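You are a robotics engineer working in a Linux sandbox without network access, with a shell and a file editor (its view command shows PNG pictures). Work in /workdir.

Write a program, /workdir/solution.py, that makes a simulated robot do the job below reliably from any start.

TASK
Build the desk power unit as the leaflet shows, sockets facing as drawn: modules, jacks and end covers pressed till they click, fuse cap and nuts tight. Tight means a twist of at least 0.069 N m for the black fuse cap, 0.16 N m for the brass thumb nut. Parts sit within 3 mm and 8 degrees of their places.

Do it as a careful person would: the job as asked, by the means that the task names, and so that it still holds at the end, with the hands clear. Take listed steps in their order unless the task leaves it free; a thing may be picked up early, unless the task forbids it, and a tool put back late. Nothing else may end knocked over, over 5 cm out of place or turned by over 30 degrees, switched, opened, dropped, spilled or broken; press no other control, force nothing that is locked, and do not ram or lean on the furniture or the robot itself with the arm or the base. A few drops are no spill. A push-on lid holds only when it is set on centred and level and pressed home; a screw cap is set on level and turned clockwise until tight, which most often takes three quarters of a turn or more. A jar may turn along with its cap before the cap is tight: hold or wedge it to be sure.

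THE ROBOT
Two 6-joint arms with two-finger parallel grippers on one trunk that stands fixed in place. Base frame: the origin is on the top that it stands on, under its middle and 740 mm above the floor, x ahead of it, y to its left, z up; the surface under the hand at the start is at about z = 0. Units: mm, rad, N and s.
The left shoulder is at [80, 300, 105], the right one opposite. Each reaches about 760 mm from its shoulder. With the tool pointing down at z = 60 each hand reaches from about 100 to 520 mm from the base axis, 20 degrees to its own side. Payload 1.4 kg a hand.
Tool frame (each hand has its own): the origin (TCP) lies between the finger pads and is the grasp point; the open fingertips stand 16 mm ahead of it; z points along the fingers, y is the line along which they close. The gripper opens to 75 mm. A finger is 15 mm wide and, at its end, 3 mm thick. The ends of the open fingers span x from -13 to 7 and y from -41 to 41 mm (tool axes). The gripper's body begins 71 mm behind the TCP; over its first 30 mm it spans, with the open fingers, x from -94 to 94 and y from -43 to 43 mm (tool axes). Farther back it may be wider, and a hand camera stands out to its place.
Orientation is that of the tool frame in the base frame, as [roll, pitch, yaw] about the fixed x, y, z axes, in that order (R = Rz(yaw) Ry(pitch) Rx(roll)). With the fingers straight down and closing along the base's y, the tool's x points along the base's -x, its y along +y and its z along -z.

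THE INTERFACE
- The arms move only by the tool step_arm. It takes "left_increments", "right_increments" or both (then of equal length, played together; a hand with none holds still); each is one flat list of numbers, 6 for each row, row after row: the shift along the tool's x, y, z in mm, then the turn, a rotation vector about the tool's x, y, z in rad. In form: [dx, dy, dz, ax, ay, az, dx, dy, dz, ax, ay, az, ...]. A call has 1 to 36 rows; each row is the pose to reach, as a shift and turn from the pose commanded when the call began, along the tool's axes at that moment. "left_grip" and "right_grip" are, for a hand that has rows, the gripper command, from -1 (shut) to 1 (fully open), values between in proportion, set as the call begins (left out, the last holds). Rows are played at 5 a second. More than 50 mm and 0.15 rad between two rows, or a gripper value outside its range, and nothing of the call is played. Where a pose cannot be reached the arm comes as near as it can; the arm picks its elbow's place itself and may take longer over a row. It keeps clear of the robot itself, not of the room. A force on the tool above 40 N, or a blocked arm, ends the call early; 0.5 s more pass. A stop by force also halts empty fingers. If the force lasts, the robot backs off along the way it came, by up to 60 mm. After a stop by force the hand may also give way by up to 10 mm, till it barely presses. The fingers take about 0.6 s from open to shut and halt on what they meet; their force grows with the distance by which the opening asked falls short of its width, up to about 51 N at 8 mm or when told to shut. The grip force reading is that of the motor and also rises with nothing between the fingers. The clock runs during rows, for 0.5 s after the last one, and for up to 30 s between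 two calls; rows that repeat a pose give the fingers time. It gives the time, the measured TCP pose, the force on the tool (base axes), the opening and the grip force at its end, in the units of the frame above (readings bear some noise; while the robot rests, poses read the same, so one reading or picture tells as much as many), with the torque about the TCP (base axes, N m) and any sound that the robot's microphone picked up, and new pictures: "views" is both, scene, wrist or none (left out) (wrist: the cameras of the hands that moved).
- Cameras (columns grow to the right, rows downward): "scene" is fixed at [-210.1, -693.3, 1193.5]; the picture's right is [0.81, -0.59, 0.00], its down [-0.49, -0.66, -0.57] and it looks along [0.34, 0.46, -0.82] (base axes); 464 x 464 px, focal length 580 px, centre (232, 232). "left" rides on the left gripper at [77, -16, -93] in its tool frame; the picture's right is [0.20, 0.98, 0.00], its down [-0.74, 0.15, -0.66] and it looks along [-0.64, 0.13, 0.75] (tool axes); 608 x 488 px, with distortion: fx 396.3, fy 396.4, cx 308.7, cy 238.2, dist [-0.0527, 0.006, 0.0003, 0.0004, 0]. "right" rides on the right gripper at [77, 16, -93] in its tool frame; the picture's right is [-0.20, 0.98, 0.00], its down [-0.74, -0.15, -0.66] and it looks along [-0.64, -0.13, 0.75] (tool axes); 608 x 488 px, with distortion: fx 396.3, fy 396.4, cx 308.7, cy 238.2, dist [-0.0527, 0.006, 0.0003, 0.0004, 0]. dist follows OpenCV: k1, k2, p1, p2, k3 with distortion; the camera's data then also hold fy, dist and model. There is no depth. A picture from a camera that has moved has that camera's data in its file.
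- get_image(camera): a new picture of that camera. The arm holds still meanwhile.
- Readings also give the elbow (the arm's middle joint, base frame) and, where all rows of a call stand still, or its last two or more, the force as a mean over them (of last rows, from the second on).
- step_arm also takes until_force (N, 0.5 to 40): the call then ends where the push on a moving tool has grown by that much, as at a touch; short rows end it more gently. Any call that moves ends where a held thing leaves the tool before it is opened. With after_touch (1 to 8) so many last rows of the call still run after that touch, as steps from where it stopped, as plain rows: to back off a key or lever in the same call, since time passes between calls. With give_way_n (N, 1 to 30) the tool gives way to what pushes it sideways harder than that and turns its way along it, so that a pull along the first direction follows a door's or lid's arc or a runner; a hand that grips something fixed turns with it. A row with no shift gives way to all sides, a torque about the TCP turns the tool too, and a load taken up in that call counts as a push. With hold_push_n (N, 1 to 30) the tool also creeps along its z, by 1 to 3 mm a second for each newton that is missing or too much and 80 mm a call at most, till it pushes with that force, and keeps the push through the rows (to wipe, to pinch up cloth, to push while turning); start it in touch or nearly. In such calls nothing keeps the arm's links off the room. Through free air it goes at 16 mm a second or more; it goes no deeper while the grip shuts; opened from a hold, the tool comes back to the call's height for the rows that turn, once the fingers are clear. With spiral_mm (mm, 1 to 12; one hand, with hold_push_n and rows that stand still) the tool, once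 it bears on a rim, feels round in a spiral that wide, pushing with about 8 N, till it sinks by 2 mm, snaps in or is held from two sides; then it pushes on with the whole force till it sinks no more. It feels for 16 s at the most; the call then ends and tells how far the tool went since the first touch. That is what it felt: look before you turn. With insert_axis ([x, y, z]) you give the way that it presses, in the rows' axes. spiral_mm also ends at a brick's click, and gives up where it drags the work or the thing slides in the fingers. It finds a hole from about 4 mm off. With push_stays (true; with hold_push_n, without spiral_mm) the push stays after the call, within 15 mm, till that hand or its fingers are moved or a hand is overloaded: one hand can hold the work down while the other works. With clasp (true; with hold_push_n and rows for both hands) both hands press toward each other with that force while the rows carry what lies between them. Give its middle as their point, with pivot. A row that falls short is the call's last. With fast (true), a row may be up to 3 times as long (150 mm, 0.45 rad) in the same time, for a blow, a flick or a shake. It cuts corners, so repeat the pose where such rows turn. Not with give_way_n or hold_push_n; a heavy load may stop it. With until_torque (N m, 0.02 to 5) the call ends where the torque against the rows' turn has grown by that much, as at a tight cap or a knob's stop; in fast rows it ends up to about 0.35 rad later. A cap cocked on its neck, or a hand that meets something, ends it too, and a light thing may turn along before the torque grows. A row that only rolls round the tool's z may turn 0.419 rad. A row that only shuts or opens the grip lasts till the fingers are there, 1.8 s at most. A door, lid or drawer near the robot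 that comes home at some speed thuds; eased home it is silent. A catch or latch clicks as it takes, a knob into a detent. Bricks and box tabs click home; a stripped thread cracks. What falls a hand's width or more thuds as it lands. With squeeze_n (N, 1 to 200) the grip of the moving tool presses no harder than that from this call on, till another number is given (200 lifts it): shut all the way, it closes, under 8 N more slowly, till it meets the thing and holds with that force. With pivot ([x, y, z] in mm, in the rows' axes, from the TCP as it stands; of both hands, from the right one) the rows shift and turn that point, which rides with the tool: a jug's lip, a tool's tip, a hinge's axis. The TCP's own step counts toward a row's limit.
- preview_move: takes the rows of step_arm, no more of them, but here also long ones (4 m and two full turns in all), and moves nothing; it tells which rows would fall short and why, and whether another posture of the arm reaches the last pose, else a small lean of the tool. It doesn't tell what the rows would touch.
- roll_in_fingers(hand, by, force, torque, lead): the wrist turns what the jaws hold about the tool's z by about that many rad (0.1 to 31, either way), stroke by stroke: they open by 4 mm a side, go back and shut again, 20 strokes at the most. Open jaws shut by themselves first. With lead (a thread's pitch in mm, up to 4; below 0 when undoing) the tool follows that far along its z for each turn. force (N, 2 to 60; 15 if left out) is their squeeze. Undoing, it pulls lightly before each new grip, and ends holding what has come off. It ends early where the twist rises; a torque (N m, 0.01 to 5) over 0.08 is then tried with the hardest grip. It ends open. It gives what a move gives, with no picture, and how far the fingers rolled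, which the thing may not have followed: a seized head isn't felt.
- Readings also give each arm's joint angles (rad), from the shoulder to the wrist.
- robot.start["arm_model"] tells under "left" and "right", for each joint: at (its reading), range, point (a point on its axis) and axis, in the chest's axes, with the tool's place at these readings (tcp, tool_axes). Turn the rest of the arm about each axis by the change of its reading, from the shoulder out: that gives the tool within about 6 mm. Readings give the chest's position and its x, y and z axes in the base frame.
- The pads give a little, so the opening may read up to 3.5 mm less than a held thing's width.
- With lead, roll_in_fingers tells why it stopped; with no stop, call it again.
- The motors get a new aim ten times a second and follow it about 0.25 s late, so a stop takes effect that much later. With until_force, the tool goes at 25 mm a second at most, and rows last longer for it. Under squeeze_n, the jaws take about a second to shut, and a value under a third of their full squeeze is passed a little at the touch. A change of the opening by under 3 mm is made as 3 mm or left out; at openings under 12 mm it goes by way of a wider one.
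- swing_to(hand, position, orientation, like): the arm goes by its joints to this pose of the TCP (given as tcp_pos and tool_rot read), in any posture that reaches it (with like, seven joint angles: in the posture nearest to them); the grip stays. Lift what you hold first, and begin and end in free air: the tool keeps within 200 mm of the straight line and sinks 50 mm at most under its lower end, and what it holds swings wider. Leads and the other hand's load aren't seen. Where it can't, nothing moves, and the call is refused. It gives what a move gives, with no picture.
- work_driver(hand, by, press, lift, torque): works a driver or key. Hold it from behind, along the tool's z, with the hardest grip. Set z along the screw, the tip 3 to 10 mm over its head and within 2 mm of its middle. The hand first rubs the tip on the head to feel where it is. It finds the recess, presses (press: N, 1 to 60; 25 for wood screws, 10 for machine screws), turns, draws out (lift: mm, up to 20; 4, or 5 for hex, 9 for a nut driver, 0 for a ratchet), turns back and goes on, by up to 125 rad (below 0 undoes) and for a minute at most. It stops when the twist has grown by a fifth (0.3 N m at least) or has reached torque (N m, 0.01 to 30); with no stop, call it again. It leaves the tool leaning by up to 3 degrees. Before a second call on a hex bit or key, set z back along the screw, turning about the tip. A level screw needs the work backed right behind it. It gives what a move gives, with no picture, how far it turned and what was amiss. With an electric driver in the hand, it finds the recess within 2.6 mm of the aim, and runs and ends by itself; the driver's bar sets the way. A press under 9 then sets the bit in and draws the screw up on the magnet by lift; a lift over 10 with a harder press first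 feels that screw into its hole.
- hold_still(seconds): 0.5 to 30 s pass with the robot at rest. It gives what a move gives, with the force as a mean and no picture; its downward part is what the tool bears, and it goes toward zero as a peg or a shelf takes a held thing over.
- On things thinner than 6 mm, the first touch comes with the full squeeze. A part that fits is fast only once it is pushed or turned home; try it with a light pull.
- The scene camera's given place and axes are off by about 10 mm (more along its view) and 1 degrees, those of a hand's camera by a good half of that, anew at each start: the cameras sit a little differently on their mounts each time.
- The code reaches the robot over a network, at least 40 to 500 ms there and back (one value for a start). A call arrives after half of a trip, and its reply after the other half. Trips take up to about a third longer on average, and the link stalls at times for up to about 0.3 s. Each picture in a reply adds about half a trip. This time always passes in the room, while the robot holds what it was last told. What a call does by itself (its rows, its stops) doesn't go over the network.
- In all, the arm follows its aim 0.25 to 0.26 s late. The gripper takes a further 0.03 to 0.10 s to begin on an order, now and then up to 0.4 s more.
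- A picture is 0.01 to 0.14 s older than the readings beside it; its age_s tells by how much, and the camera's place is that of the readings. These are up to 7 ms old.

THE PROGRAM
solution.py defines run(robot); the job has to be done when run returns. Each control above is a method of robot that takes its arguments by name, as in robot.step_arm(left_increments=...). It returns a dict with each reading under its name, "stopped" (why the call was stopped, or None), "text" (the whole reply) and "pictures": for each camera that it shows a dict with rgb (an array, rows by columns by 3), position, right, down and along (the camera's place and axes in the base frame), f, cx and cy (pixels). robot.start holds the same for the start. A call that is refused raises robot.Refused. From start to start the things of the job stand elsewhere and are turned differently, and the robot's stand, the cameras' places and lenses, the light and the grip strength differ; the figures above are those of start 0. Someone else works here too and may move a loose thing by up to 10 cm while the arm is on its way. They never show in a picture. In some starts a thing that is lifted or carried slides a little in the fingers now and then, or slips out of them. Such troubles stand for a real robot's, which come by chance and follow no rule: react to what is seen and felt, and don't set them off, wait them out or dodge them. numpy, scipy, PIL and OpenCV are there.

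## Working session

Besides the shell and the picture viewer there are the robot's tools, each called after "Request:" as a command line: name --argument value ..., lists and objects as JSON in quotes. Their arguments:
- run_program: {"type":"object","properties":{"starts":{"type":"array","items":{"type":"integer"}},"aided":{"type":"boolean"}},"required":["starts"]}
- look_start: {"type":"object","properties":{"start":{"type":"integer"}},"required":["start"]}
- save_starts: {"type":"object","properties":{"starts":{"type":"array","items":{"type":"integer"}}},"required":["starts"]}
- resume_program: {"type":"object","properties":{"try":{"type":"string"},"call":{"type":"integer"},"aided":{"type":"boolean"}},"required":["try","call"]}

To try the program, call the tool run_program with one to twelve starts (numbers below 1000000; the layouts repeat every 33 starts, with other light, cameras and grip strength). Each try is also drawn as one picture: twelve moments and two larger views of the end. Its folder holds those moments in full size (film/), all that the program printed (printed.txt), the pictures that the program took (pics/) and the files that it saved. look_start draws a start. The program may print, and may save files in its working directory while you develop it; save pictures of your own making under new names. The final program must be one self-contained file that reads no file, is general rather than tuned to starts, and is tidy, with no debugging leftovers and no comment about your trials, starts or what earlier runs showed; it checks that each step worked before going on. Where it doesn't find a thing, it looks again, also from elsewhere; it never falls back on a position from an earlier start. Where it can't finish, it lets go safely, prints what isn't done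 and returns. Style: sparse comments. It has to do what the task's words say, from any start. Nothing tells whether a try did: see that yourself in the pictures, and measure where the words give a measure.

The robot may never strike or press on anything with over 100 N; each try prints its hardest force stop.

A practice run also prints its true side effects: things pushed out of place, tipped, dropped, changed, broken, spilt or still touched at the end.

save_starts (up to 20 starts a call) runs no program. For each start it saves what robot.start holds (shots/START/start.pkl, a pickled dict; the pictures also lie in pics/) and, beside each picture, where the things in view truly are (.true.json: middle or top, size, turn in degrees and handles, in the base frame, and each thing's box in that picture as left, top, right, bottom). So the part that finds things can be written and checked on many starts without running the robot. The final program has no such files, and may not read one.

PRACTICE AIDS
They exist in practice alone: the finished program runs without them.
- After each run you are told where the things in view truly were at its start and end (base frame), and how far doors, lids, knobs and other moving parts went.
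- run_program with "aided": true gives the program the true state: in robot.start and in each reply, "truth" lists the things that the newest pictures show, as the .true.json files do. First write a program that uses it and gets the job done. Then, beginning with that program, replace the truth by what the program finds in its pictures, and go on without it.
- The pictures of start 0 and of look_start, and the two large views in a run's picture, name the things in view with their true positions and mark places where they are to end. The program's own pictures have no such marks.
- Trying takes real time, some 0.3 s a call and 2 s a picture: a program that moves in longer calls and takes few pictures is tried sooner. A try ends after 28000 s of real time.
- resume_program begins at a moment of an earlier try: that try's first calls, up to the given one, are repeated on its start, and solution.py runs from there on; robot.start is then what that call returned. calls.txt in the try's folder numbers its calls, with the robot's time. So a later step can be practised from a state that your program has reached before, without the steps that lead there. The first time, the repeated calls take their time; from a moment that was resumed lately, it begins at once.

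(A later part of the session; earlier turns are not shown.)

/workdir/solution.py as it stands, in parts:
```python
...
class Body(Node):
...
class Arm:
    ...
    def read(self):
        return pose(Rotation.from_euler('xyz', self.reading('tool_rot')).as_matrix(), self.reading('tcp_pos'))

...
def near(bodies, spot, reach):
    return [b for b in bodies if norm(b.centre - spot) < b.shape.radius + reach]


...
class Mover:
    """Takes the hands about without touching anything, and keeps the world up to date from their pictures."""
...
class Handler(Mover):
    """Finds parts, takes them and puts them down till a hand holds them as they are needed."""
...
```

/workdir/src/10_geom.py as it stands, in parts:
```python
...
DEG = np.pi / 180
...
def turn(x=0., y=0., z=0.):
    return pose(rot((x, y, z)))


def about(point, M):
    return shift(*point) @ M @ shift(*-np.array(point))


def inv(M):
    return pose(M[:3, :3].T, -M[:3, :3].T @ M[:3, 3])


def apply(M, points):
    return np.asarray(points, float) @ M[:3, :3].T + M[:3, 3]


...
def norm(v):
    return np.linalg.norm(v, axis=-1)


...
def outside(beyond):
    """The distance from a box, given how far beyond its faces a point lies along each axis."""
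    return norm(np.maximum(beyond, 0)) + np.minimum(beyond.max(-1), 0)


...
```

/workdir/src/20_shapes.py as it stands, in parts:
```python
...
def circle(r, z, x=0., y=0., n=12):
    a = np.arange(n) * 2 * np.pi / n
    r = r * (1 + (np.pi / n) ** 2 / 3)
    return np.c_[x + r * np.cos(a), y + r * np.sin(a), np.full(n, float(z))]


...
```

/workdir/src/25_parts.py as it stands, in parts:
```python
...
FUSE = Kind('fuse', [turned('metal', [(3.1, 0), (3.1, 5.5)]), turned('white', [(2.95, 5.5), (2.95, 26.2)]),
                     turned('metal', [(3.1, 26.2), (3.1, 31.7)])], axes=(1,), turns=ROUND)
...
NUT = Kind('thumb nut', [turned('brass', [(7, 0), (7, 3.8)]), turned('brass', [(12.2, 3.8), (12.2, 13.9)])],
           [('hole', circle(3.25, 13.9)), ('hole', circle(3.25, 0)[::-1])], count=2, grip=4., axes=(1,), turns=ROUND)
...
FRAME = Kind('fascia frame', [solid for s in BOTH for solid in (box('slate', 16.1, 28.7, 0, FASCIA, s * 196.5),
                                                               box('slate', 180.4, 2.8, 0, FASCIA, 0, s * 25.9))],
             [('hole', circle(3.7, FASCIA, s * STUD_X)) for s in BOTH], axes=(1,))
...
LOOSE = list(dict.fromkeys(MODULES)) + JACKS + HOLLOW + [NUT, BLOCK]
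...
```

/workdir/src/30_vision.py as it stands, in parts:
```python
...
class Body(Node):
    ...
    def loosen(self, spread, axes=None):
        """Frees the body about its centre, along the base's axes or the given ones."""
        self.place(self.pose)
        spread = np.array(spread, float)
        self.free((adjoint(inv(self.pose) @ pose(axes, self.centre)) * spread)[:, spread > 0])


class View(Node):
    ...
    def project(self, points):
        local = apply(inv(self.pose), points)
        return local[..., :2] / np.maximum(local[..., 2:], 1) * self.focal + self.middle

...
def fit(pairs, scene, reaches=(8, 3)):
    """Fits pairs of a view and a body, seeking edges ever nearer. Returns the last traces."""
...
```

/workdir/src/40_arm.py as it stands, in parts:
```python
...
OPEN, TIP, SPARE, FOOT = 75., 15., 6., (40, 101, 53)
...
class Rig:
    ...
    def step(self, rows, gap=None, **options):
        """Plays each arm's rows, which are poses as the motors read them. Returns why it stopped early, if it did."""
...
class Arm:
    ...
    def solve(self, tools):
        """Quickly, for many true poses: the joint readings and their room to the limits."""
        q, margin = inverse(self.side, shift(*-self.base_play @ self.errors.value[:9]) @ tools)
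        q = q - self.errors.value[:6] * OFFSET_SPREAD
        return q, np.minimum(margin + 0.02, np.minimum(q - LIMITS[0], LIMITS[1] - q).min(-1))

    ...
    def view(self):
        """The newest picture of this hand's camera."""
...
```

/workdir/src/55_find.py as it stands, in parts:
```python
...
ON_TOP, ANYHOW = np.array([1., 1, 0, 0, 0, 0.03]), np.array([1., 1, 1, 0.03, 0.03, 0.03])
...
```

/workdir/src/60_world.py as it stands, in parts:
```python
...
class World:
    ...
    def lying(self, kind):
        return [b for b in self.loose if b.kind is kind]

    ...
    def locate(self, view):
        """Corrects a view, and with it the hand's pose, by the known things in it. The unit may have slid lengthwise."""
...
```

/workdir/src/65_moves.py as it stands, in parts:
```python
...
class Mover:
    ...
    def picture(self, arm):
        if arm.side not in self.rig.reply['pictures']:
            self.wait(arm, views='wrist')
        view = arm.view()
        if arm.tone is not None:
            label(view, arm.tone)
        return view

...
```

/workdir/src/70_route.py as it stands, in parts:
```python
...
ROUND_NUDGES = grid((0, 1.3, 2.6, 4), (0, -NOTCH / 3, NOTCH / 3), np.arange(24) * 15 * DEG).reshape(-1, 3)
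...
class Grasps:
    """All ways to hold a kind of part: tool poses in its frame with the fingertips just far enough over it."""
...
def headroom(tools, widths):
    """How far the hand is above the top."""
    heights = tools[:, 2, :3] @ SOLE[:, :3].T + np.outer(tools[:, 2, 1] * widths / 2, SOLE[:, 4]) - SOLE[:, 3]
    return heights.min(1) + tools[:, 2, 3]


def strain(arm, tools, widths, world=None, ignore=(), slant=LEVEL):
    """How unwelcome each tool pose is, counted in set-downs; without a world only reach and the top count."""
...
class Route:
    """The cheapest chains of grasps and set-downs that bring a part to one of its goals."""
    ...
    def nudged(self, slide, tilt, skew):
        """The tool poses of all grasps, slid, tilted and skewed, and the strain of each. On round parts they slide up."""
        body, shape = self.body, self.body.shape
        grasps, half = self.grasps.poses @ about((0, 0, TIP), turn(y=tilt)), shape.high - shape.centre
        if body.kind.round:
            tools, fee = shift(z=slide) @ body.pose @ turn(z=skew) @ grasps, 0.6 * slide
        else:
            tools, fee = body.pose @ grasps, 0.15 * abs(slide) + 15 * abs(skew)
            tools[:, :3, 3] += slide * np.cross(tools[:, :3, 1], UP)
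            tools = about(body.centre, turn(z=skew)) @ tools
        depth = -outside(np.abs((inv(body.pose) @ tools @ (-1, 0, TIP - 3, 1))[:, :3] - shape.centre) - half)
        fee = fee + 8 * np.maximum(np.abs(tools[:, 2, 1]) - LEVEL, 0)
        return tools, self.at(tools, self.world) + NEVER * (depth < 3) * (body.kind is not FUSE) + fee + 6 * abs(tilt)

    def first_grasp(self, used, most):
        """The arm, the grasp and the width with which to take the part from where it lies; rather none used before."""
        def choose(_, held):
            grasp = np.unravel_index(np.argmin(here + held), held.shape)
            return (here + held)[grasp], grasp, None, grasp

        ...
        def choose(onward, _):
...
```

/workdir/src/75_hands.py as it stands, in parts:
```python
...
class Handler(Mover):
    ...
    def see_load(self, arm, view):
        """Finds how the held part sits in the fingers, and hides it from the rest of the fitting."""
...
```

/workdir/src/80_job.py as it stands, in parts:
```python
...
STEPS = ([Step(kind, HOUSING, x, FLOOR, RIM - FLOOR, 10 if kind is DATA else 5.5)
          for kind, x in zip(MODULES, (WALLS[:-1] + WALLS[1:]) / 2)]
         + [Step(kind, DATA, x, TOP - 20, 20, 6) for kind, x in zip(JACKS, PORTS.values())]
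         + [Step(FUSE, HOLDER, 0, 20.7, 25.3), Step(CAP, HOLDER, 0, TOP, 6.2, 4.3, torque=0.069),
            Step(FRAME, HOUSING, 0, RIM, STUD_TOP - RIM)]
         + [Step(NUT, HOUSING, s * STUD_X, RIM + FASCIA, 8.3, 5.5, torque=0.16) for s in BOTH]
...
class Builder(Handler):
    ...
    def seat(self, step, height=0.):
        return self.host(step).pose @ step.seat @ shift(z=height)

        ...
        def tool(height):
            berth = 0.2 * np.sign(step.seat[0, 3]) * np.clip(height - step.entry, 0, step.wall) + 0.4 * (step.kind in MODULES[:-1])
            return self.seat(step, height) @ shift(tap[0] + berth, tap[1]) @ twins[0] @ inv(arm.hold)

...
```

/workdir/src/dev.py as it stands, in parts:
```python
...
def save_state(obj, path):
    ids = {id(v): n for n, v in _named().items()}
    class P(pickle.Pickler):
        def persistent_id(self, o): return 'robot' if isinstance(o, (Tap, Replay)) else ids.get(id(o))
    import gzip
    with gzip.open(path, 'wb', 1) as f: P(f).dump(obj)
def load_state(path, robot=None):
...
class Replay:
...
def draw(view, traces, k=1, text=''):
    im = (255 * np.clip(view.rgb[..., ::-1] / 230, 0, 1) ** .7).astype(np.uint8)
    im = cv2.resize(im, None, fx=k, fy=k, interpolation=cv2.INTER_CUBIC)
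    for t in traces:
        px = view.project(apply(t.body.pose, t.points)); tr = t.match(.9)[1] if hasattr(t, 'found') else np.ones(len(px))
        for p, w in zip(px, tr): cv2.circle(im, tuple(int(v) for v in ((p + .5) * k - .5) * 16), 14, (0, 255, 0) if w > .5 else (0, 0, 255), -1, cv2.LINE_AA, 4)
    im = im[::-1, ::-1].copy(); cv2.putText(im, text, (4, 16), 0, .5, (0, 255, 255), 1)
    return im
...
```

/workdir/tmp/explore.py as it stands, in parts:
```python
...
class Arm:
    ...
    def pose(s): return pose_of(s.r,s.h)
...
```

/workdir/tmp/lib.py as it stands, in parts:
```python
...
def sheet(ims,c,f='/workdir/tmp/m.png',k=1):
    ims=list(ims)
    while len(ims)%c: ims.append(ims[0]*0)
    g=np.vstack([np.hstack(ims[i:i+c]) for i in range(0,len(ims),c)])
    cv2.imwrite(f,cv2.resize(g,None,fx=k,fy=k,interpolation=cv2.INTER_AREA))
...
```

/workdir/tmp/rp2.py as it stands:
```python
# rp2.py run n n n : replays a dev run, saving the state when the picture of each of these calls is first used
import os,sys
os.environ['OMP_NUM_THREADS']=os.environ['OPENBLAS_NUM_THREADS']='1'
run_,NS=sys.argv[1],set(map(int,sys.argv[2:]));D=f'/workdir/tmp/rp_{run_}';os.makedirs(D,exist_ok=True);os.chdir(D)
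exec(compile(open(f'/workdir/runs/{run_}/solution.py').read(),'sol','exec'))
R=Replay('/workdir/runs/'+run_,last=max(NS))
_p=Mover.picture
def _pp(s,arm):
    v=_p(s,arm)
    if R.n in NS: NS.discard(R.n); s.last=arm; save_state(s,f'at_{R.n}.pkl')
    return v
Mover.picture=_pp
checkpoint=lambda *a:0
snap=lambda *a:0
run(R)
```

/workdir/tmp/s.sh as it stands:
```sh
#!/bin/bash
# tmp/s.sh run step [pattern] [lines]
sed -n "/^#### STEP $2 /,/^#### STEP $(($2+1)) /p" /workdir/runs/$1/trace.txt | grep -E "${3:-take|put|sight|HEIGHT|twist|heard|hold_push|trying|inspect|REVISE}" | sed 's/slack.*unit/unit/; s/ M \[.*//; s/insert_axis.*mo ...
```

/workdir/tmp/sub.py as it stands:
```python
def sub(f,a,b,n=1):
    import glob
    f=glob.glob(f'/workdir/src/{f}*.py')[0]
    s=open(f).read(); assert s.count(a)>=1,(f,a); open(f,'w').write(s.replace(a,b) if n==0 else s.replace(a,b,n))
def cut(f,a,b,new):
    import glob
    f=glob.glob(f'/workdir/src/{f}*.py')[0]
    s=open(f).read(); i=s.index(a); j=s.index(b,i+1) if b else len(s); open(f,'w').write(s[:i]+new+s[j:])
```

```bash
cd /workdir && tmp/s.sh 051_start497 17 'take|put|inspect|trying|HEIGHT|REVISE|left the|slip|thud' 140 130 | awk 'NR<=14 || NR>=52' | cut -c1-130; echo; tmp/s.sh 051_start498 16 'take|put|inspect|trying|HEIGHT|REVISE|left the|slip|thud' 30 130 | head -12;  tmp/s.sh 051_start498 17 'take|put|inspect|trying|HEIGHT|REVISE|left the|slip|thud' 60 130
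```

```text
 take thumb nut at [ 515. -145. 12.] up 0.0 right tilt -0 w 25 cost 5.2 via [[297.0, -326.0], [300.0, -320.0]]
 642 inspect thumb nut False [0. 0. 0. 0. 0. 0.] wooden block 1.33
 642 REVISE +thumb nut[ 520. -145. 7.]
 take thumb nut at [ 520. -145. 7.] up -1.0 right tilt -45 w 25 cost 7.9 via [[297.0, -326.0], [300.0, -320.0]]
 643 inspect thumb nut True [-0.01 0.03 0. 0. 0. 0.2 ] thumb nut 1.06
 put [ 297. -326. 12.] up 0.0 tipped 8 tilt 37
 take thumb nut at [ 300. -319. 12.] up 0.0 right tilt 0 w 25 cost 4.8 via [[297.0, -326.0], [300.0, -320.0]]
 652 inspect thumb nut True [ 0. 0.02 -0. 0.03 0. -0. ] thumb nut 1.03
 put [ 297. -326. 12.] up 0.0 tipped 0 tilt 0
 take thumb nut at [ 299. -320. 12.] up 0.0 right tilt 30 w 25 cost 5.0 via [[297.0, -326.0], [300.0, -320.0]]
 661 inspect thumb nut True [ 0. 0.05 -0. 0.01 0. -0. ] thumb nut 1.23
 put [ 297. -326. 12.] up 0.0 tipped 0 tilt 30
 take thumb nut at [ 300. -320. 12.] up 0.0 right tilt -30 w 25 cost 5.0 via [[297.0, -326.0], [300.0, -320.0]]
 670 inspect thumb nut True [ 0. -0. 0. -0.02 0. 0. ] thumb nut 1.04
 take thumb nut at [ 305. -324. 12.] up 0.0 right tilt -23 w 25 cost 7.1 via [[297.0, -326.0], [300.0, -320.0]]
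 758 inspect thumb nut True [ 0. 0. 0. 0.03 0. -0. ] thumb nut 1.07
 put [ 297. -326. 12.] up 0.0 tipped 0 tilt -22
 take thumb nut at [ 299. -321. 12.] up 0.0 right tilt 37 w 25 cost 7.1 via [[297.0, -326.0], [300.0, -320.0]]
 767 inspect thumb nut True [ 0. 0.12 0. -0.04 -0. 0. ] thumb nut 1.18
 put [ 297. -326. 12.] up 0.0 tipped 0 tilt 38
 take thumb nut at [ 300. -320. 12.] up 0.0 right tilt 0 w 25 cost 7.3 via [[297.0, -326.0], [300.0, -320.0]]
 775 inspect thumb nut True [ 0. -0.03 -0. -0.11 0. 0. ] thumb nut 1.02
 put [ 297. -326. 12.] up 0.0 tipped 0 tilt 0
 take thumb nut at [ 299. -319. 12.] up 0.0 right tilt -45 w 25 cost 7.8 via [[297.0, -326.0], [300.0, -320.0]]
 783 inspect thumb nut True [ 0. -0.01 0.01 -0. 0. 0. ] thumb nut 0.96
 put [ 297. -326. 12.] up 0.0 tipped 8 tilt -47
trying again: the thumb nut could not be taken as it is needed
 take thumb nut at [ 299. -319. 12.] up 0.0 right tilt 7 w 25 cost 7.9 via [[297.0, -326.0], [300.0, -320.0]]
 793 inspect thumb nut True [ 0. 0.1 -0.01 -0.24 0. 0. ] thumb nut 1.01
 put [ 297. -326. 12.] up 0.0 tipped 0 tilt 7
 take thumb nut at [ 300. -320. 12.] up 0.0 right tilt 15 w 25 cost 8.0 via [[297.0, -326.0], [300.0, -320.0]]
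 803 inspect thumb nut True [ 0. -0.03 -0.01 -0.06 0. 0. ] thumb nut 1.04
 put [ 297. -326. 12.] up 0.0 tipped 0 tilt 15
 [808] stopped in row 4 (right hand): the held thing left the tool; the commanded pose is now the measured one
trying again: stopped in row 4 (right hand): the held thing left the tool; the commanded pose is now the measured one
 814 REVISE +thumb nut[ 294. -298. 7.] +fuse cap[ 563. -493. 10.]
 take thumb nut at [ 294. -298. 7.] up 1.0 right tilt 0 w 25 cost 0.0 via []
 815 inspect thumb nut True [-0.03 0.01 0. 0. 0. 5.71] thumb nut 0.93
 830 HEIGHT thumb nut -4.1 sup 0.74 unit 0.96 [282.4 47.1 -89.8]
trying again: the thumb nut is not in its place
 take thumb nut at [ 283. -151. 48.] up 1.0 right tilt -2 w 25 cost 0.6 via []
 834 inspect thumb nut False [ 0.17 -0.53 -0.74 -1.46 0.65 4.35] thumb nut 1.06
 take thumb nut at [ 283. -150. 51.] up -1.0 left tilt -41 w 25 cost 9.1 via [[266.0, 437.0], [140.0, -60.0]]
 836 inspect thumb nut True [ 0.75 0.85 0.37 -3.75 3.09 -1.63] thumb nut 1.0
 put [266. 437. 12.] up 0.0 tipped 8 tilt 37
 take thumb nut at [262. 440. 12.] up 0.0 left tilt -8 w 25 cost 5.0 via [[137.0, -54.0], [300.0, -320.0]]
 844 inspect thumb nut True [ 0. 0.01 0. 0.14 0. -0. ] thumb nut 1.1
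 put [137. -54. 12.] up 0.0 tipped 0 tilt -7
 take thumb nut at [140. -60. 12.] up 0.0 right tilt -50 w 25 cost 5.8 via [[300.0, -320.0]]
 854 inspect thumb nut False [ 0. 0.37 -0.56 1.6 -0. -0. ] thumb nut 0.94
 take thumb nut at [132. -64. 12.] up 0.0 left tilt -8 w 25 cost 5.9 via [[137.0, -54.0], [300.0, -320.0]]
 856 inspect thumb nut True [ 0. 0.03 -0. 0.11 -0. -0. ] thumb nut 1.07
 put [137. -54. 12.] up 0.0 tipped 0 tilt -8
 take thumb nut at [141. -60. 12.] up 0.0 right tilt -50 w 25 cost 6.9 via [[360.0, -280.0]]
 865 inspect thumb nut True [ 0. 0.06 0. 0.34 0. -0. ] thumb nut 1.01
 put [ 300. -320. 0.] up 1.0 tipped 8 tilt 33
 take thumb nut at [ 299. -319. 7.] up 1.0 right tilt 0 w 25 cost 0.0 via []
 874 inspect thumb nut True [-0. -0. 0. 0. 0. -0.99] thumb nut 1.17
 890 HEIGHT thumb nut 5.0 sup 0.88 unit 0.97 [281.1 47.5 -89.8]
 891 HEIGHT thumb nut 5.4 sup 0.92 unit 0.91 [281.2 47.6 -89.8]
 896 HEIGHT thumb nut 4.7 sup 0.88 unit 0.90 [281.3 47.5 -89.8]
 901 HEIGHT thumb nut 4.1 sup 0.92 unit 0.90 [281.4 47.5 -89.8]
 906 HEIGHT thumb nut 3.5 sup 0.88 unit 0.91 [281.5 47.5 -89.8]
 911 HEIGHT thumb nut 3.0 sup 0.9 unit 0.90 [281.5 47.4 -89.8]
 916 HEIGHT thumb nut 2.3 sup 0.91 unit 0.90 [281.6 47.4 -89.8]
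 921 HEIGHT thumb nut 1.8 sup 0.87 unit 0.91 [281.7 47.3 -89.8]
 926 HEIGHT thumb nut 1.1 sup 0.91 unit 0.90 [281.7 47.3 -89.8]
 931 HEIGHT thumb nut 0.5 sup 0.86 unit 0.90 [281.7 47.3 -89.9]
 937 HEIGHT thumb nut 0.0 sup 0.9 unit 0.91 [281.7 47.4 -89.9]

 take thumb nut at [ 466. -386. 7.] up 1.0 right tilt 7 w 25 cost 1.1 via [[140.0, -60.0]]
 475 inspect thumb nut True [ 0.01 -0.01 0. 0. 0. 1.18] thumb nut 1.21
 put [140. -60. 0.] up 1.0 tipped 0 tilt 7
 take thumb nut at [140. -60. 7.] up 1.0 left tilt 0 w 25 cost 0.0 via []
 485 inspect thumb nut True [ 0.01 -0.01 0. 0. 0. 3.24] thumb nut 1.18
 [489] stopped in row 4 (left hand): the held thing left the tool; the commanded pose is now the measured one
trying again: stopped in row 4 (left hand): the held thing left the tool; the commanded pose is now the measured one
 491 REVISE +thumb nut[100. -1. 7.]
 take thumb nut at [100. -1. 7.] up 1.0 left tilt 0 w 25 cost 0.1 via []
 492 inspect thumb nut False [-0. 0. 0. 0. 0. 2.87] thumb nut 1.05
 take thumb nut at [100. -2. 7.] up -1.0 left tilt -45 w 25 cost 7.7 via [[207.0, 500.0], [200.0, 500.0]]
 493 inspect thumb nut True [-0.01 0.01 0. 0. 0. 0.93] thumb nut 1.09
 take thumb nut at [169. 508. 7.] up 1.0 left tilt 0 w 25 cost 0.3 via []
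 653 inspect thumb nut True [-0.01 -0.02 0. 0. 0. -0.62] thumb nut 1.0
 669 HEIGHT thumb nut -3.7 sup 0.8 unit 0.91 [283.1 98.1 -90.1]
 671 HEIGHT thumb nut -4.1 sup 0.79 unit 0.90 [283.2 98. -90.1]
 676 HEIGHT thumb nut -4.0 sup 0.79 unit 0.91 [283.4 97.7 -90.1]
 681 HEIGHT thumb nut -1.2 sup 0.51 unit 0.90 [283.4 97.6 -90.1]
 686 HEIGHT thumb nut -1.1 sup 0.47 unit 0.91 [283.5 97.4 -90.1]
 691 HEIGHT thumb nut -4.0 sup 0.78 unit 0.90 [283.6 97.3 -90.1]
 696 HEIGHT thumb nut -4.2 sup 0.77 unit 0.90 [283.7 97.3 -90.1]
 701 HEIGHT thumb nut -0.6 sup 0.45 unit 0.91 [283.6 97.3 -90. ]
 706 HEIGHT thumb nut -0.7 sup 0.45 unit 0.91 [283.7 97.2 -90.1]
 711 HEIGHT thumb nut -3.8 sup 0.74 unit 0.91 [283.8 97.1 -90.1]
trying again: the thumb nut is not in its place
 take thumb nut at [ 284. -100. 48.] up 1.0 right tilt -1 w 25 cost 1.0 via []
 719 inspect thumb nut False [-0.3 -0.43 -0.26 -1.42 1.21 0.14] thumb nut 1.07
 take thumb nut at [ 284. -100. 51.] up -1.0 left tilt -65 w 25 cost 8.6 via [[207.0, 500.0], [140.0, -60.0]]
 721 inspect thumb nut True [-0.04 -3.44 -0.6 -2.74 -0.4 -6.57] thumb nut 1.03
 put [207. 500. 12.] up 0.0 tipped 0 tilt 23
 take thumb nut at [198. 500. 12.] up 0.0 left tilt 0 w 25 cost 4.8 via [[207.0, 500.0], [140.0, -60.0]]
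 729 inspect thumb nut True [ 0. 0.04 -0. 0.14 -0. -0. ] thumb nut 1.04
 put [207. 500. 12.] up 0.0 tipped 0 tilt -0
 take thumb nut at [200. 499. 12.] up 0.0 left tilt -30 w 25 cost 5.2 via [[187.0, 140.0], [300.0, -280.0]]
 737 inspect thumb nut True [ 0. 0.03 0. 0.13 0. -0. ] thumb nut 1.19
 put [187. 140. 12.] up 0.0 tipped 0 tilt -30
 take thumb nut at [179. 140. 12.] up 0.0 left tilt 7 w 25 cost 5.5 via [[137.0, -54.0], [300.0, -280.0]]
 745 inspect thumb nut True [ 0. -0.01 0.01 0.22 0. -0. ] thumb nut 1.02
 put [137. -54. 12.] up 0.0 tipped 8 tilt -0
 [749] heard: thud | stopped in row 5 (left hand): the held thing left the tool; the commanded pose is now the measured one
trying again: stopped in row 5 (left hand): the held thing left the tool; the commanded pose is now the measured one
 751 REVISE +thumb nut[240. 161. 7.]
 take thumb nut at [240. 161. 7.] up 1.0 left tilt 22 w 25 cost 2.0 via [[140.0, -60.0]]
 752 inspect thumb nut True [-0. -0. 0. 0. 0. -4.43] thumb nut 1.12
 put [140. -60. 0.] up 1.0 tipped 0 tilt 31
 take thumb nut at [139. -60. 7.] up 1.0 right tilt 0 w 25 cost 0.0 via []
 762 inspect thumb nut False [-0.01 0.02 0. 0. 0. 0.43] thumb nut 1.1
 take thumb nut at [137. -60. 7.] up -1.0 right tilt -45 w 25 cost 7.8 via [[300.0, -287.0], [300.0, -280.0]]
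 763 inspect thumb nut True [ 0.01 -0.05 0. 0. 0. 1.04] thumb nut 0.78
 put [ 300. -287. 12.] up 0.0 tipped 8 tilt 37
 take thumb nut at [ 300. -280. 12.] up 0.0 right tilt -0 w 25 cost 4.9 via [[300.0, -287.0], [300.0, -280.0]]
 771 inspect thumb nut False [ -0. 0.96 -1.04 -15.38 0. 0. ] thumb nut 1.02
 take thumb nut at [ 308. -281. 12.] up 0.0 right tilt 0 w 25 cost 4.8 via [[300.0, -287.0], [300.0, -280.0]]
 772 inspect thumb nut True [ 0. 0.01 0.01 0.08 0. -0. ] thumb nut 1.03
 put [ 300. -287. 12.] up 0.0 tipped 0 tilt 0
 take thumb nut at [ 300. -281. 12.] up 0.0 right tilt -30 w 25 cost 5.0 via [[300.0, -287.0], [300.0, -280.0]]
 780 inspect thumb nut True [ 0. 0.01 -0.01 0.09 0. -0. ] thumb nut 1.0
 put [ 300. -287. 12.] up 0.0 tipped 0 tilt -30
 take thumb nut at [ 301. -279. 12.] up 0.0 right tilt 30 w 25 cost 5.1 via [[300.0, -287.0], [300.0, -280.0]]
 788 inspect thumb nut False [0. 0. 0. 0. 0. 0.] fuse cap 0.78
 788 REVISE +thumb nut[ 302. -308. 7.]
 take thumb nut at [ 302. -308. 7.] up 1.0 right tilt 0 w 25 cost 0.1 via []
 789 inspect thumb nut True [ 0.02 -0.01 0. 0. 0. 1.13] thumb nut 1.23
 [793] stopped in row 22 (right hand): the held thing left the tool; the commanded pose is now the measured one
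trying again: stopped in row 22 (right hand): the held thing left the tool; the commanded pose is now the measured one
 795 REVISE +thumb nut[ 357. -117. 7.]
 take thumb nut at [ 357. -117. 7.] up 1.0 right tilt 0 w 25 cost 0.1 via []
 796 inspect thumb nut False [ 0.05 0.06 0. 0. 0. 10.87] thumb nut 1.0
 take thumb nut at [ 358. -118. 7.] up -1.0 right tilt -45 w 25 cost 7.8 via [[300.0, -287.0], [300.0, -280.0]]
 797 inspect thumb nut True [-0.02 -0.02 0. -0. -0. -2. ] thumb nut 1.06
 put [ 303. -286. 12.] up 0.0 tipped 8 tilt 38
 [802] stopped in row 6 (right hand): the held thing left the tool; the commanded pose is now the measured one
```

```bash
cd /workdir && cat src/60_world.py | sed -n 1,194p; tail -1 tmp/rp_051_start497/trace.txt | cut -c1-100
```

```text
# ---------------------------------------------------------------- the top and what is on it

ROOMY, SILL, WINDOW, LEAFLET_SLANT = 12., 45., (640., 90.), 0.52
LOOK_SLACK, UNIT_SLACK = np.array([2, 2, 2, 0.01, 0.01, 0.01]), np.array([1., 1, 0, 0, 0, 0.005])


def from_shoulders(spots):
    return np.array([norm((spots - base)[:, :2]) for base in BASES.values()])


SPOTS = grid(np.arange(-60, 720, 20), np.arange(-760, 761, 20), [0]).reshape(-1, 3)
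SPOTS = SPOTS[from_shoulders(SPOTS).min(0) < 650]


def at_cells(image, points):
    row, column = np.moveaxis(np.clip(cells(points) + 0.5, 0, np.array(CELLS) - 1).astype(int), -1, 0)
    return image[row, column]


def sharpness(offsets):
    """How well a camera sees spots of the top that lie this way from it."""
    distance = norm(offsets)
    return np.clip((560 - distance) / 240, 0, 1) * np.clip((-offsets[..., 2] / distance - 0.45) / 0.3, 0, 1)


class World:
    """The free part of the top, the things lying on it and those that are built in."""

    def __init__(self):
        self.loose, self.built, self.stand = [], [], Body(STAND, np.eye(4))
        self.votes, self.seen = np.zeros(CELLS, np.float32), np.zeros(len(SPOTS))
        self.unit_fit, self.lost = 1., {}
        self.chart([])

    @property
    def bodies(self):
        return self.built + self.loose

    def lying(self, kind):
        return [b for b in self.loose if b.kind is kind]

    def short_of(self, kind):
        return kind.count - sum(b.kind is kind for b in self.bodies)

    @property
    def missing(self):
        return sum(max(self.short_of(kind), 0) for kind in LOOSE)

    def chart(self, views):
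        """Adds views to the map. Whatever lies beyond the top's edge or hides it counts as a wall."""
        for view in views:
            labels = overhead(view, unexplained(view, self.bodies, 4), 0)
            self.votes += (labels == BARE) + 0.4 * (labels == SHADE) - 0.3 * (labels > SHADE)
        for points in [apply(body.pose, body.shape.points) for body in self.bodies] + STAND.shape.solids:
            fill(self.votes, cells(points), 2)
        top = cv2.morphologyEx(np.uint8(self.votes > 0.3), cv2.MORPH_OPEN, disc(3))
        parts = cv2.connectedComponents(cv2.morphologyEx(top, cv2.MORPH_CLOSE, disc(18)))[1]
        whole = np.uint8(ndimage.binary_fill_holes(parts == np.argmax(np.bincount(parts.ravel(), minlength=2)[1:]) + 1))
        self.top, self.holes = cv2.erode(whole, disc(4)), cv2.morphologyEx(whole & ~top, cv2.MORPH_OPEN, disc(3))
        fill(whole, cells(square(345, 385, 0, x=85)), 1)
        row = int((240 - CORNER[0]) / CELL)
        whole[row::-1] = np.maximum.accumulate(whole[row::-1])
        self.far = CORNER[0] + CELL * np.flatnonzero(whole.sum(1) > 20)[-1]
        self.inside = CELL * np.subtract(*(cv2.distanceTransform(m, cv2.DIST_L2, 5) for m in (whole, 1 - whole)))

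    def on_top(self, blob):
        spot = blob.spot
        return spot[0] > -60 and (at_cells(self.top, spot) or blob.alone > 0.95 and at_cells(self.inside, spot) > -80)

    def note(self, view):
        self.seen += sharpness(SPOTS - view.eye) * (view.label_at(view.project(SPOTS), cv2.erode(view.labels, disc(12))) > 0)

    def doubt(self, spot, reach=150):
        """Marks the surroundings of a spot as the first place to search."""
        self.seen = np.minimum(self.seen, np.interp(norm((SPOTS - spot)[:, :2]), (0, reach, reach + 1), (-2.5, -1.5, 99)))

    def lose(self, body):
        """Takes a part off the map. If it was surely there, the search for it keeps to that place."""
        self.loose = [other for other in self.loose if other is not body]
        self.doubt(body.centre)
        if body.merit >= 0.5 and body.kind is not FUSE:
            self.lost[body.kind] = body

    def interest(self):
        """How much each spot is worth a look: little seen, next to things, unexplained or holding a doubtful thing."""
        weights = 0.2 ** self.seen * np.interp(at_cells(self.inside, SPOTS), (-120, 0), (0, 0.3))
        doubts = at_cells(cv2.dilate(self.holes, disc(15)), SPOTS) * (self.missing > 0)
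        for body in self.loose:
            distance = norm(SPOTS - body.centre)
            weights += 0.03 ** self.seen * (distance < 130)
            doubts[distance < 45] = body.kind in LOOSE and (body.merit < 1 / 520 or self.short_of(body.kind) < 0)
        return (weights + 5 * doubts * 0.6 ** self.seen) * (self.distance(SPOTS, [self.stand], 25) >= 25)

    def distance(self, points, bodies, limit):
        """How far each point is from the boxes round these bodies' solids."""
        distance = np.full(len(points), float(limit))
        for body in bodies:
            corners = apply(body.pose, body.shape.points)
            close = np.flatnonzero(np.abs(points[:, 1] - corners[:, 1].mean()) < body.shape.radius + limit)
            close = close[((points[close] > corners.min(0) - limit) & (points[close] < corners.max(0) + limit)).all(1)]
            local = apply(inv(body.pose), points[close])
            for solid in body.shape.solids if len(close) else ():
                beyond = np.maximum(solid.min(0) - local, local - solid.max(0))
                distance[close] = np.minimum(distance[close], outside(beyond))
        return distance

    def openness(self, spots, body):
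        """How much room a part would have round it at each of these spots."""
        others = [b for b in self.bodies if b is not body] + [self.stand]
        return np.minimum(self.distance(spots + 3 * UP, others, 300), 0.6 * at_cells(self.inside, spots)) - body.shape.radius

    def room(self, arm, q, width, ignore=(), parked=False):
        """For many joint readings, the arm's distance from all else. Beside it, a window frame may jut from the wall."""
        points, radii = arm.spheres(q, width)
        if arm.held and arm.held not in ignore:
            tools, shape = arm.tools(q) @ arm.hold, arm.held.shape
            load = grid(*[np.linspace(a, b, int((b - a) / 25) + 2) for a, b in zip(shape.low, shape.high)]).reshape(-1, 3)
            points = np.concatenate([points, load @ tools[:, :3, :3].transpose(0, 2, 1) + tools[:, None, :3, 3]], 1)
            radii = np.r_[radii, np.zeros(len(load))]
        x, y, z = np.moveaxis(points, -1, 0)
        behind = np.clip(np.min([self.far - WINDOW[0] - x + radii, np.abs(y) - 300, z + radii - WINDOW[1]], 0) / 25, 0, 1)
        inside = at_cells(self.inside, points - np.clip(z, 0, 260)[..., None] * (LEAFLET_SLANT, 0, 0)) - SILL * behind
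        room = 0.35 * (np.min([inside, self.far - x, x + 55 + np.maximum(z - 220, 0) * 3], 0) - radii)
        for bodies, chosen in (([b for b in self.bodies if b not in ignore], z - radii < 70 + ROOMY),
                               ([self.stand], (x < 160) & (radii < 45))):
            distance = self.distance(points[chosen], bodies, 44 + ROOMY) - np.broadcast_to(radii, room.shape)[chosen]
            room[chosen] = np.minimum(room[chosen], distance)
        other = next(a for a in arm.rig.arms if a is not arm)
        theirs, sizes = other.spheres((other.solve(other.rest)[0] if parked else other.joints)[None], other.gap)
        own, their = ((r > 12) | (np.arange(len(r)) % 9 == 0) for r in (radii, sizes))
        gaps = cdist(points[:, own].reshape(-1, 3), theirs[0, their]) - sizes[their]
        bumps = [0.5 + norm((q - bump) * (15, 15, 12, 8, 8, 4)) for bump in arm.bumps + arm.missed * parked]
        gaps = gaps.min(1).reshape(len(q), -1) - radii[own]
        return np.min([room.min(1), 0.3 * (gaps.min(1) - 40), (arm.leeway(q, width) + 6) / 4, *bumps], 0)

    def move_unit(self, at):
        carry = from_twist(to_twist(at @ inv(self.built[0].home)))
        for body in self.built:
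            body.place(carry @ body.home)

    def locate(self, view):
        """Corrects a view, and with it the hand's pose, by the known things in it. The unit may have slid lengthwise."""
        shown, nodes, tries = in_sight(view, self.bodies, 330), self.bodies + [view], []
        for node in nodes:
            node.place(node.pose)
        view.arm.slack = view.arm.slack / 2
        for reaches, slid in ((12, 6, 3), 0), ((4, 3), 0), ((8, 4, 3), -7), ((8, 4, 3), 7):
            if slid and not 0 < max(found[1] for found in tries) < 0.75:
                break
            view.arm.anchor(view, LOOK_SLACK)
            drift = Unknown(6)
            drift.value[0] = slid
            for body in self.bodies:
                body.place(body.home)
                if body in shown and body.kind is not HOUSING:
                    body.loosen(ON_TOP if body in self.loose else (0.3, 0.3, 0.15, 0, 0, 0.3 / body.shape.radius))
                if body in self.built:
                    body.free(adjoint(inv(body.home) @ self.built[0].home) * UNIT_SLACK, drift)
            traces = fit([(view, body) for body in shown], self.bodies, reaches)
            tries.append((support(traces) - 0.01 * abs(slid), support([t for t in traces if t.body in self.built]),
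                          LOOK_SLACK * view.terms[0][0].value, [node.pose for node in nodes]))
            if tries[-1][0] > 0.8:
                break
        _, self.unit_fit, slack, poses = max(tries, key=lambda found: found[0])
        view.arm.slack = view.arm.slack + slack
        if self.built:
            self.move_unit(poses[0])
        for node, at in zip(nodes, poses):
            if node not in self.built:
                node.place(at)

    def revise(self, views):
        """Forgets what the last of these views shows to be gone or shows much better, and takes in what is new."""
        view, sharper, gone = views[-1], [], []
        whole = [blob for blob in blobs(view, view.labels) if blob.alone > 0.5] if views[1:] else []
        for body in in_sight(view, [b for b in self.loose if b.kind is not FUSE], 450):
            gain, area = agreement(view, body, self.bodies)
            needed = 0.7 * min(body.merit, 1 / 350) if self.short_of(body.kind) < 0 else 1.4 * body.merit
            if area > 150 and gain < 0.25 * area and view.label_at(view.project(body.centre)) != HIDDEN:
                self.loose.remove(body)
                gone.append(body)
            elif body.kind is not FRAME and any(
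                    blob.merit > needed and np.mean(view.cast(blob.pixels, [body])[3] == 0) > 0.15 for blob in whole):
                self.loose.remove(body)
                sharper.append(body)
        self.loose += discover([view], views, self.bodies, self.on_top)
        self.loose += [b for b in sharper if not any(overlap(b, other) or overlap(other, b) for other in self.loose)]
        for body in gone:
            if body.merit > 1 / 350 and self.short_of(body.kind) > 0:
                self.doubt(body.centre)
        for body in self.lying(COVER):
            orient(view, body, self.bodies)


  251 load gap -0.5 sup 0.94 moved [-0.49 -0.61 -0.16  0.1   0.43 -0.1 ]
```

```bash
cd /workdir && pkill -f rp2.py; ls runs/051_start497/ck_* runs/051_start498/ck_* | tr '\n' ' '; cat > tmp/rp3.py <<'E'
# rp3.py run n n n : like rp2, but from the last checkpoint before the first of these calls
import os,sys
os.environ['OMP_NUM_THREADS']=os.environ['OPENBLAS_NUM_THREADS']='1'
run_,NS=sys.argv[1],set(map(int,sys.argv[2:]));D=f'/workdir/tmp/rp_{run_}';os.makedirs(D,exist_ok=True);os.chdir(D)
exec(compile(open(f'/workdir/runs/{run_}/solution.py').read(),'sol','exec'))
ck=max(n for n in (int(f.split('_')[-1][:-4]) for f in glob.glob(f'/workdir/runs/{run_}/ck_*.pkl')) if n<min(NS))
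R=Replay('/workdir/runs/'+run_,ck,last=max(NS))
b=load_state(f'/workdir/runs/{run_}/ck_{ck}.pkl',R)
_p=Mover.picture
def _pp(s,arm):
    v=_p(s,arm)
    if R.n in NS: NS.discard(R.n); s.last=arm; save_state(s,f'at_{R.n}.pkl')
    return v
Mover.picture=_pp
checkpoint=lambda *a:0
snap=lambda *a:0
with Log(): go(b)
E
cd tmp; (python3 rp3.py 051_start497 643 652 661 713 714 815 821 822 830 874 879 > /dev/null 2>&1 &) ; (python3 rp3.py 051_start498 653 657 658 669 752 762 763 > /dev/null 2>&1 &); sleep 100; ls rp_051_start49*
```

```text
runs/051_start497/ck_108.pkl runs/051_start497/ck_127.pkl runs/051_start497/ck_149.pkl runs/051_start497/ck_171.pkl runs/051_start497/ck_210.pkl runs/051_start497/ck_243.pkl runs/051_start497/ck_26.pkl runs/051_start497/ck_277.pkl runs/051_start497/ck_322.pkl runs/051_start497/ck_368.pkl runs/051_start497/ck_398.pkl runs/051_start497/ck_436.pkl runs/051_start497/ck_462.pkl runs/051_start497/ck_512.pkl runs/051_start497/ck_527.pkl runs/051_start497/ck_640.pkl runs/051_start497/ck_67.pkl runs/051_start497/ck_87.pkl runs/051_start497/ck_943.pkl runs/051_start497/ck_971.pkl runs/051_start497/ck_999.pkl runs/051_start498/ck_105.pkl runs/051_start498/ck_123.pkl runs/051_start498/ck_142.pkl runs/051_start498/ck_160.pkl runs/051_start498/ck_188.pkl runs/051_start498/ck_215.pkl runs/051_start498/ck_252.pkl runs/051_start498/ck_290.pkl runs/051_start498/ck_316.pkl runs/051_start498/ck_34.pkl runs/051_start498/ck_351.pkl runs/051_start498/ck_379.pkl runs/051_start498/ck_404.pkl runs/051_start498/ck_450.pkl runs/051_start498/ck_473.pkl runs/051_start498/ck_652.pkl runs/051_start498/ck_69.pkl runs/051_start498/ck_875.pkl runs/051_start498/ck_88.pkl runs/051_start498/ck_894.pkl runs/051_start498/ck_932.pkl rp_051_start497:
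at_643.pkl
at_652.pkl
at_661.pkl
at_713.pkl
at_714.pkl
at_815.pkl
at_821.pkl
at_822.pkl
at_830.pkl
at_874.pkl
at_879.pkl
log.pkl
trace.txt

rp_051_start498:
at_653.pkl
at_657.pkl
at_658.pkl
at_669.pkl
at_752.pkl
at_762.pkl
at_763.pkl
log.pkl
trace.txt
```

```bash
cd /workdir/tmp && cat > q6.py <<'E'
exec(open('/workdir/tmp/lib.py').read())
b=load_state('rp_051_start497/at_652.pkl'); step=STEPS[17]
body=b.world.lying(NUT)[0]; print(body.pose.round(2))
twins = step.kind.twins[::2]
r=Route(b.world,b.rig.arms,body,b.seat(step,step.inside)@twins,step.lean)
S={}
_s=Route.solve
def sv(self,choose):
    def ch(on,held): S['on'],S['held']=on,held; return choose(on,held)
    x=_s(self,ch); S['x']=x; return x
Route.solve=sv
arm,g,w=r.first_grasp([],30); cost,(a,gi),chain=S['x']; print(cost,a,gi,chain)
p=chain[0]; print(r.places[p].round(2)); tot=r.costs[p]+S['held']; A,G=np.unravel_index(np.argmin(tot),tot.shape); print('planned',A,G,r.costs[p][A,G],S['held'][A,G], (r.places[p]@r.grasps.poses[G]).round(2))
tools,ways=(np.array(c) for c in zip(*(r.nudged(*n) for n in ROUND_NUDGES)))
here=ways.min(0)
for G2 in np.argsort(S['held'][A])[:14]:
    k=np.argmin(ways[:,A,G2]); t=tools[k,G2]
    print(G2,'held',S['held'][A,G2].round(2),'here',here[A,G2].round(2),'place',r.costs[p][A,G2].round(2),ROUND_NUDGES[k].round(2),'tilt',np.arcsin(t[2,0])/DEG, 'z in part',r.grasps.poses[G2][:3,2].round(2),r.grasps.poses[G2][:3,3].round(1))
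t,wy=r.nudged(0,0,0)
sh=body.shape
for k in range(24):
    t,wy=r.nudged(0,0,k*15*DEG)
    if abs(t[G][2,1])<.2: print(k,t[G][2,:3].round(2),wy[A,G],strain(b.rig.arms[A],t[G][None],25),headroom(t[G][None],25),b.rig.arms[A].solve(t[G][None])[1], -outside(np.abs((inv(body.pose) @ t[G] @ (-1, 0, TIP - 3, 1))[:3] - sh.centre) - (sh.high-sh.centre)))
E
QUIET=1 python3 q6.py
```

```text
[[   0.     -0.87    0.5   296.34]
 [   0.      0.5     0.87 -325.29]
 [  -1.      0.      0.     12.48]
 [   0.      0.      0.      1.  ]]
4.812951564788818 1 12 [np.int64(626), np.int64(613)]
[[   0.     -0.87    0.5   296.52]
 [   0.      0.5     0.87 -326.02]
 [  -1.      0.      0.     12.48]
 [   0.      0.      0.      1.  ]]
planned 1 89 0.18232048 1.581048 [[  -0.4    -0.87   -0.3   305.45]
 [  -0.69    0.5    -0.53 -310.55]
 [   0.61    0.     -0.79   24.09]
 [   0.      0.      0.      1.  ]]
0 held 0.04 here 99.0 place 99.0 [0. 0. 0.] tilt -90.0 z in part [ 0.  0. -1.] [ 0.  0. 22.]
48 held 0.04 here 99.0 place 99.0 [0. 0. 0.] tilt 90.0 z in part [ 0.  0. -1.] [ 0.  0. 22.]
47 held 0.92 here 99.0 place 99.0 [0. 0. 0.] tilt -82.49999999999994 z in part [-0.13  0.   -0.99] [ 1.7  0.  21.8]
95 held 0.92 here 99.0 place 99.0 [0. 0. 0.] tilt 82.49999999999994 z in part [ 0.13  0.   -0.99] [-1.7  0.  21.8]
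49 held 0.93 here 99.0 place 99.0 [0. 0. 0.] tilt 82.5 z in part [-0.13  0.   -0.99] [ 1.7  0.  21.8]
1 held 0.93 here 99.0 place 99.0 [0. 0. 0.] tilt -82.5 z in part [ 0.13  0.   -0.99] [-1.7  0.  21.8]
94 held 1.11 here 99.0 place 99.0 [0. 0. 0.] tilt 74.99999999999994 z in part [ 0.26  0.   -0.97] [-3.4  0.  21.5]
50 held 1.11 here 99.0 place 99.0 [0. 0. 0.] tilt 75.00000000000003 z in part [-0.26  0.   -0.97] [ 3.4  0.  21.5]
93 held 1.13 here 99.0 place 99.0 [0. 0. 0.] tilt 67.49999999999994 z in part [ 0.38  0.   -0.92] [-5.  0. 21.]
92 held 1.19 here 99.0 place 99.0 [0. 0. 0.] tilt 59.99999999999996 z in part [ 0.5   0.   -0.87] [-6.5  0.  20.2]
51 held 1.22 here 99.0 place 99.0 [0. 0. 0.] tilt 67.50000000000001 z in part [-0.38  0.   -0.92] [ 5.  0. 21.]
91 held 1.27 here 99.0 place 99.0 [0. 0. 0.] tilt 52.49999999999997 z in part [ 0.61  0.   -0.79] [-7.9  0.  19.3]
90 held 1.33 here 99.0 place 99.0 [0. 0. 0.] tilt 44.99999999999998 z in part [ 0.71  0.   -0.71] [-9.5  0.  18.5]
2 held 1.36 here 99.0 place 99.0 [0. 0. 0.] tilt -74.99999999999997 z in part [ 0.26  0.   -0.97] [-3.4  0.  21.5]
0 [ 0.61  0.   -0.79] 99.19995045661926 [0.12] [3.82] [0.29] 2.554842650507579
12 [-0.61  0.    0.79] 198.0 [99.] [-156.96] [-1.13] 2.5548426505075756
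```

```bash
cd /workdir/tmp && python3 - <<'E'
exec(open('sub.py').read())
sub('70',"""        body, shape = self.body, self.body.shape
        grasps, half = self.grasps.poses @ about((0, 0, TIP), turn(y=tilt)), shape.high - shape.centre
""","""        def depth(grasps):
            return -outside(np.abs((grasps @ (-1, 0, TIP - 3, 1))[:, :3] - shape.centre) - shape.high + shape.centre)

        body, shape = self.body, self.body.shape
        grasps = self.grasps.poses @ about((0, 0, TIP), turn(y=tilt))
""")
sub('70',"""        depth = -outside(np.abs((inv(body.pose) @ tools @ (-1, 0, TIP - 3, 1))[:, :3] - shape.centre) - half)
""","""        shallow = depth(inv(body.pose) @ tools) < np.minimum(depth(self.grasps.poses) - 0.3, 3)
""")
sub('70',"NEVER * (depth < 3) * (body.kind","NEVER * shallow * (body.kind")
E
cat > q7.py <<'E'
exec(open('/workdir/tmp/lib.py').read())
for k in LOOSE+[FRAME,FUSE]:
    if k.axes:
        sh=k.shape; g=Grasps(k).poses; d=-outside(np.abs((g @ (-1, 0, TIP - 3, 1))[:, :3] - sh.centre) - sh.high + sh.centre); print(k.name,d.min().round(1),(d<3).sum(),len(d),end='; ')
print()
ims=[]
for f in ['497/at_643','497/at_815','497/at_821','497/at_822','497/at_874','497/at_879','498/at_653','498/at_657','498/at_658','498/at_752','498/at_762','498/at_763']:
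    b=load_state('rp_051_start'+f+'.pkl'); arm=b.last; view=b.picture(arm)
    if arm.held: body=arm.held; b.see_load(arm,view); view.hand.pop()
    else:
        b.world.locate(view); body=min(b.world.lying(NUT),key=lambda x:norm(x.centre-arm.tool[:3,3])); body.loosen(4*ON_TOP); fit([(view,body)],b.world.bodies,(12,6,3))
    c=view.project(body.centre); R=int(20*view.focal[0]/norm(view.eye-body.centre))
    im=draw(view,[]); H,W=im.shape[:2]; x,y=W-1-int(c[0]),H-1-int(c[1])
    cr=cv2.resize(im[max(y-R,0):y+R,max(x-R,0):x+R],(250,250),interpolation=cv2.INTER_CUBIC)
    for z,col in ((13.9,(0,255,0)),(17.7,(0,0,255))) if body.pose[2,2]>0 else ((3.8,(0,255,0)),(0,(0,0,255))):
        p=(view.project(apply(body.pose,(0,0,z)))-c)*-125/R+125; cv2.circle(cr,(int(p[0]),int(p[1])),2,col,-1)
    cv2.putText(cr,f+f' {body.pose[2,2]:.0f}',(3,14),0,.5,(0,255,255),1); ims.append(cr)
sheet(ims,6)
E
QUIET=1 python3 q6.py | head -6 | tail -2; QUIET=1 python3 q7.py
```

```text
1.9755723476409912 1 41 [np.int64(617)]
[[  -0.87   -0.5     0.    300.  ]
switch module 4.9 0 192; fuse module 4.9 0 192; white socket 2.9 4 288; red socket 2.9 4 288; charger module 2.9 2 288; data module 1.6 4 192; number module 2.9 2 288; blue jack 2.9 4 288; green jack 2.9 4 288; orange jack 2.9 4 288; purple jack 2.9 4 288; fuse cap 3.8 0 96; end cover 2.7 8 288; thumb nut 1.6 8 96; fascia frame 0.3 16 96; fuse -4.4 88 96; 
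```

View /workdir/tmp/m.png

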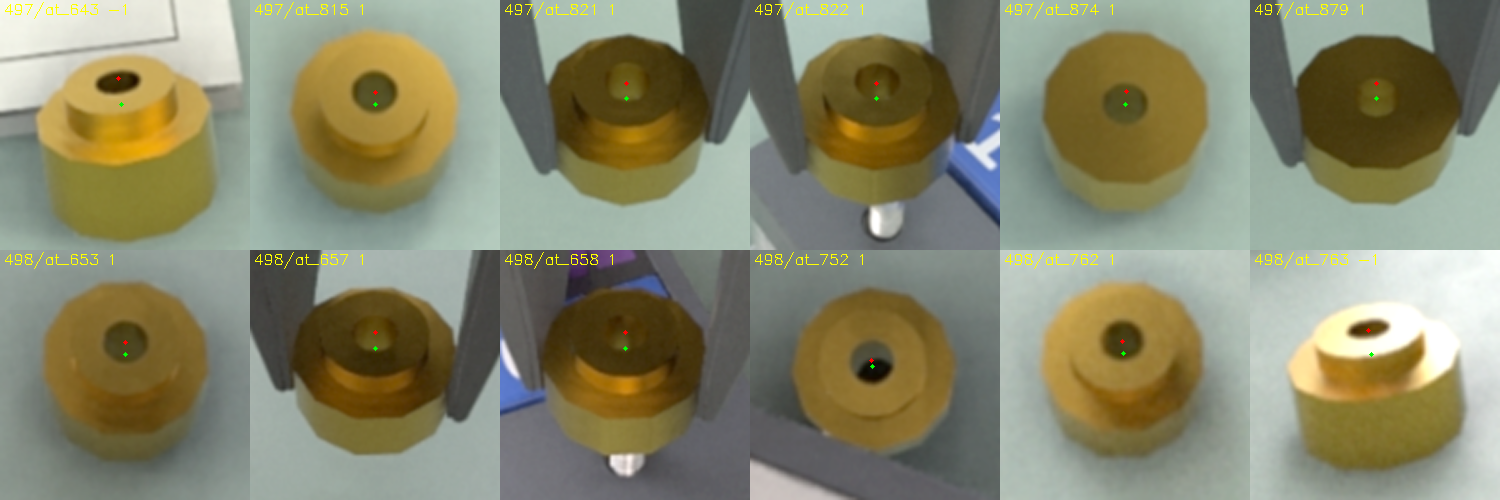

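```bash
cd /workdir/tmp && cat > rp4.py <<'E'
# rp4.py run : replays the nut steps, saving every inspect / held view of a nut
import os,sys
os.environ['OMP_NUM_THREADS']=os.environ['OPENBLAS_NUM_THREADS']='1'
run_=sys.argv[1];D=f'/workdir/tmp/nuts';os.makedirs(D+'/w'+run_,exist_ok=True);os.chdir(D+'/w'+run_)
exec(compile(open(f'/workdir/runs/{run_}/solution.py').read(),'sol','exec'))
cks={l.split()[4]:int(l.split()[2]) for l in open(f'/workdir/runs/{run_}/trace.txt') if l.startswith('== checkpoint') and l.split()[3]=='step'}
R=Replay('/workdir/runs/'+run_,cks['15'],last=cks['17'])
b=load_state(f'/workdir/runs/{run_}/ck_{cks["15"]}.pkl',R)
def keep(view,body,scene,tag):
    import copy
    v=copy.copy(view); v.arm=None; v.terms=[]; v.hand=[h for h in view.hand if h[0] is not NUT.shape]
    save_state((v,body.pose,[Body(x.kind,x.pose) for x in near(scene,body.centre,100) if x is not body]),f'../{run_}_{R.n:04d}_{tag}.pkl')
_i,_l=Handler.inspect,Handler.see_load
def ii(s,body,view):
    r=_i(s,body,view); x=s.world.loose[-1]
    if x.kind is NUT and norm(x.centre-body.centre)<30: keep(view,x,s.world.bodies,'i')
    return r
def ll(s,arm,view):
    _l(s,arm,view)
    if arm.held.kind is NUT: keep(view,arm.held,s.world.bodies,'h')
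Handler.inspect,Handler.see_load=ii,ll
checkpoint=lambda *a:0
snap=lambda *a:0
with Log(): go(b,18)
E
nproc; ls -d ../runs/0[45]*_start* | sed 's/.*runs.//' | cut -c1-3 | uniq -c | tr '\n' ' '; time (ls -d ../runs/051_start* | sed 's/.*runs.//' | xargs -P 2 -n 1 python3 rp4.py > /dev/null 2>&1); ls nuts/*.pkl | wc -l
```

```text
2
      1 040       1 041      12 042       1 043       1 044      12 045      12 046      10 047      10 048      10 049       1 050      12 051 356
real	5m11.153s
user	9m38.817s
sys	0m12.439s
```

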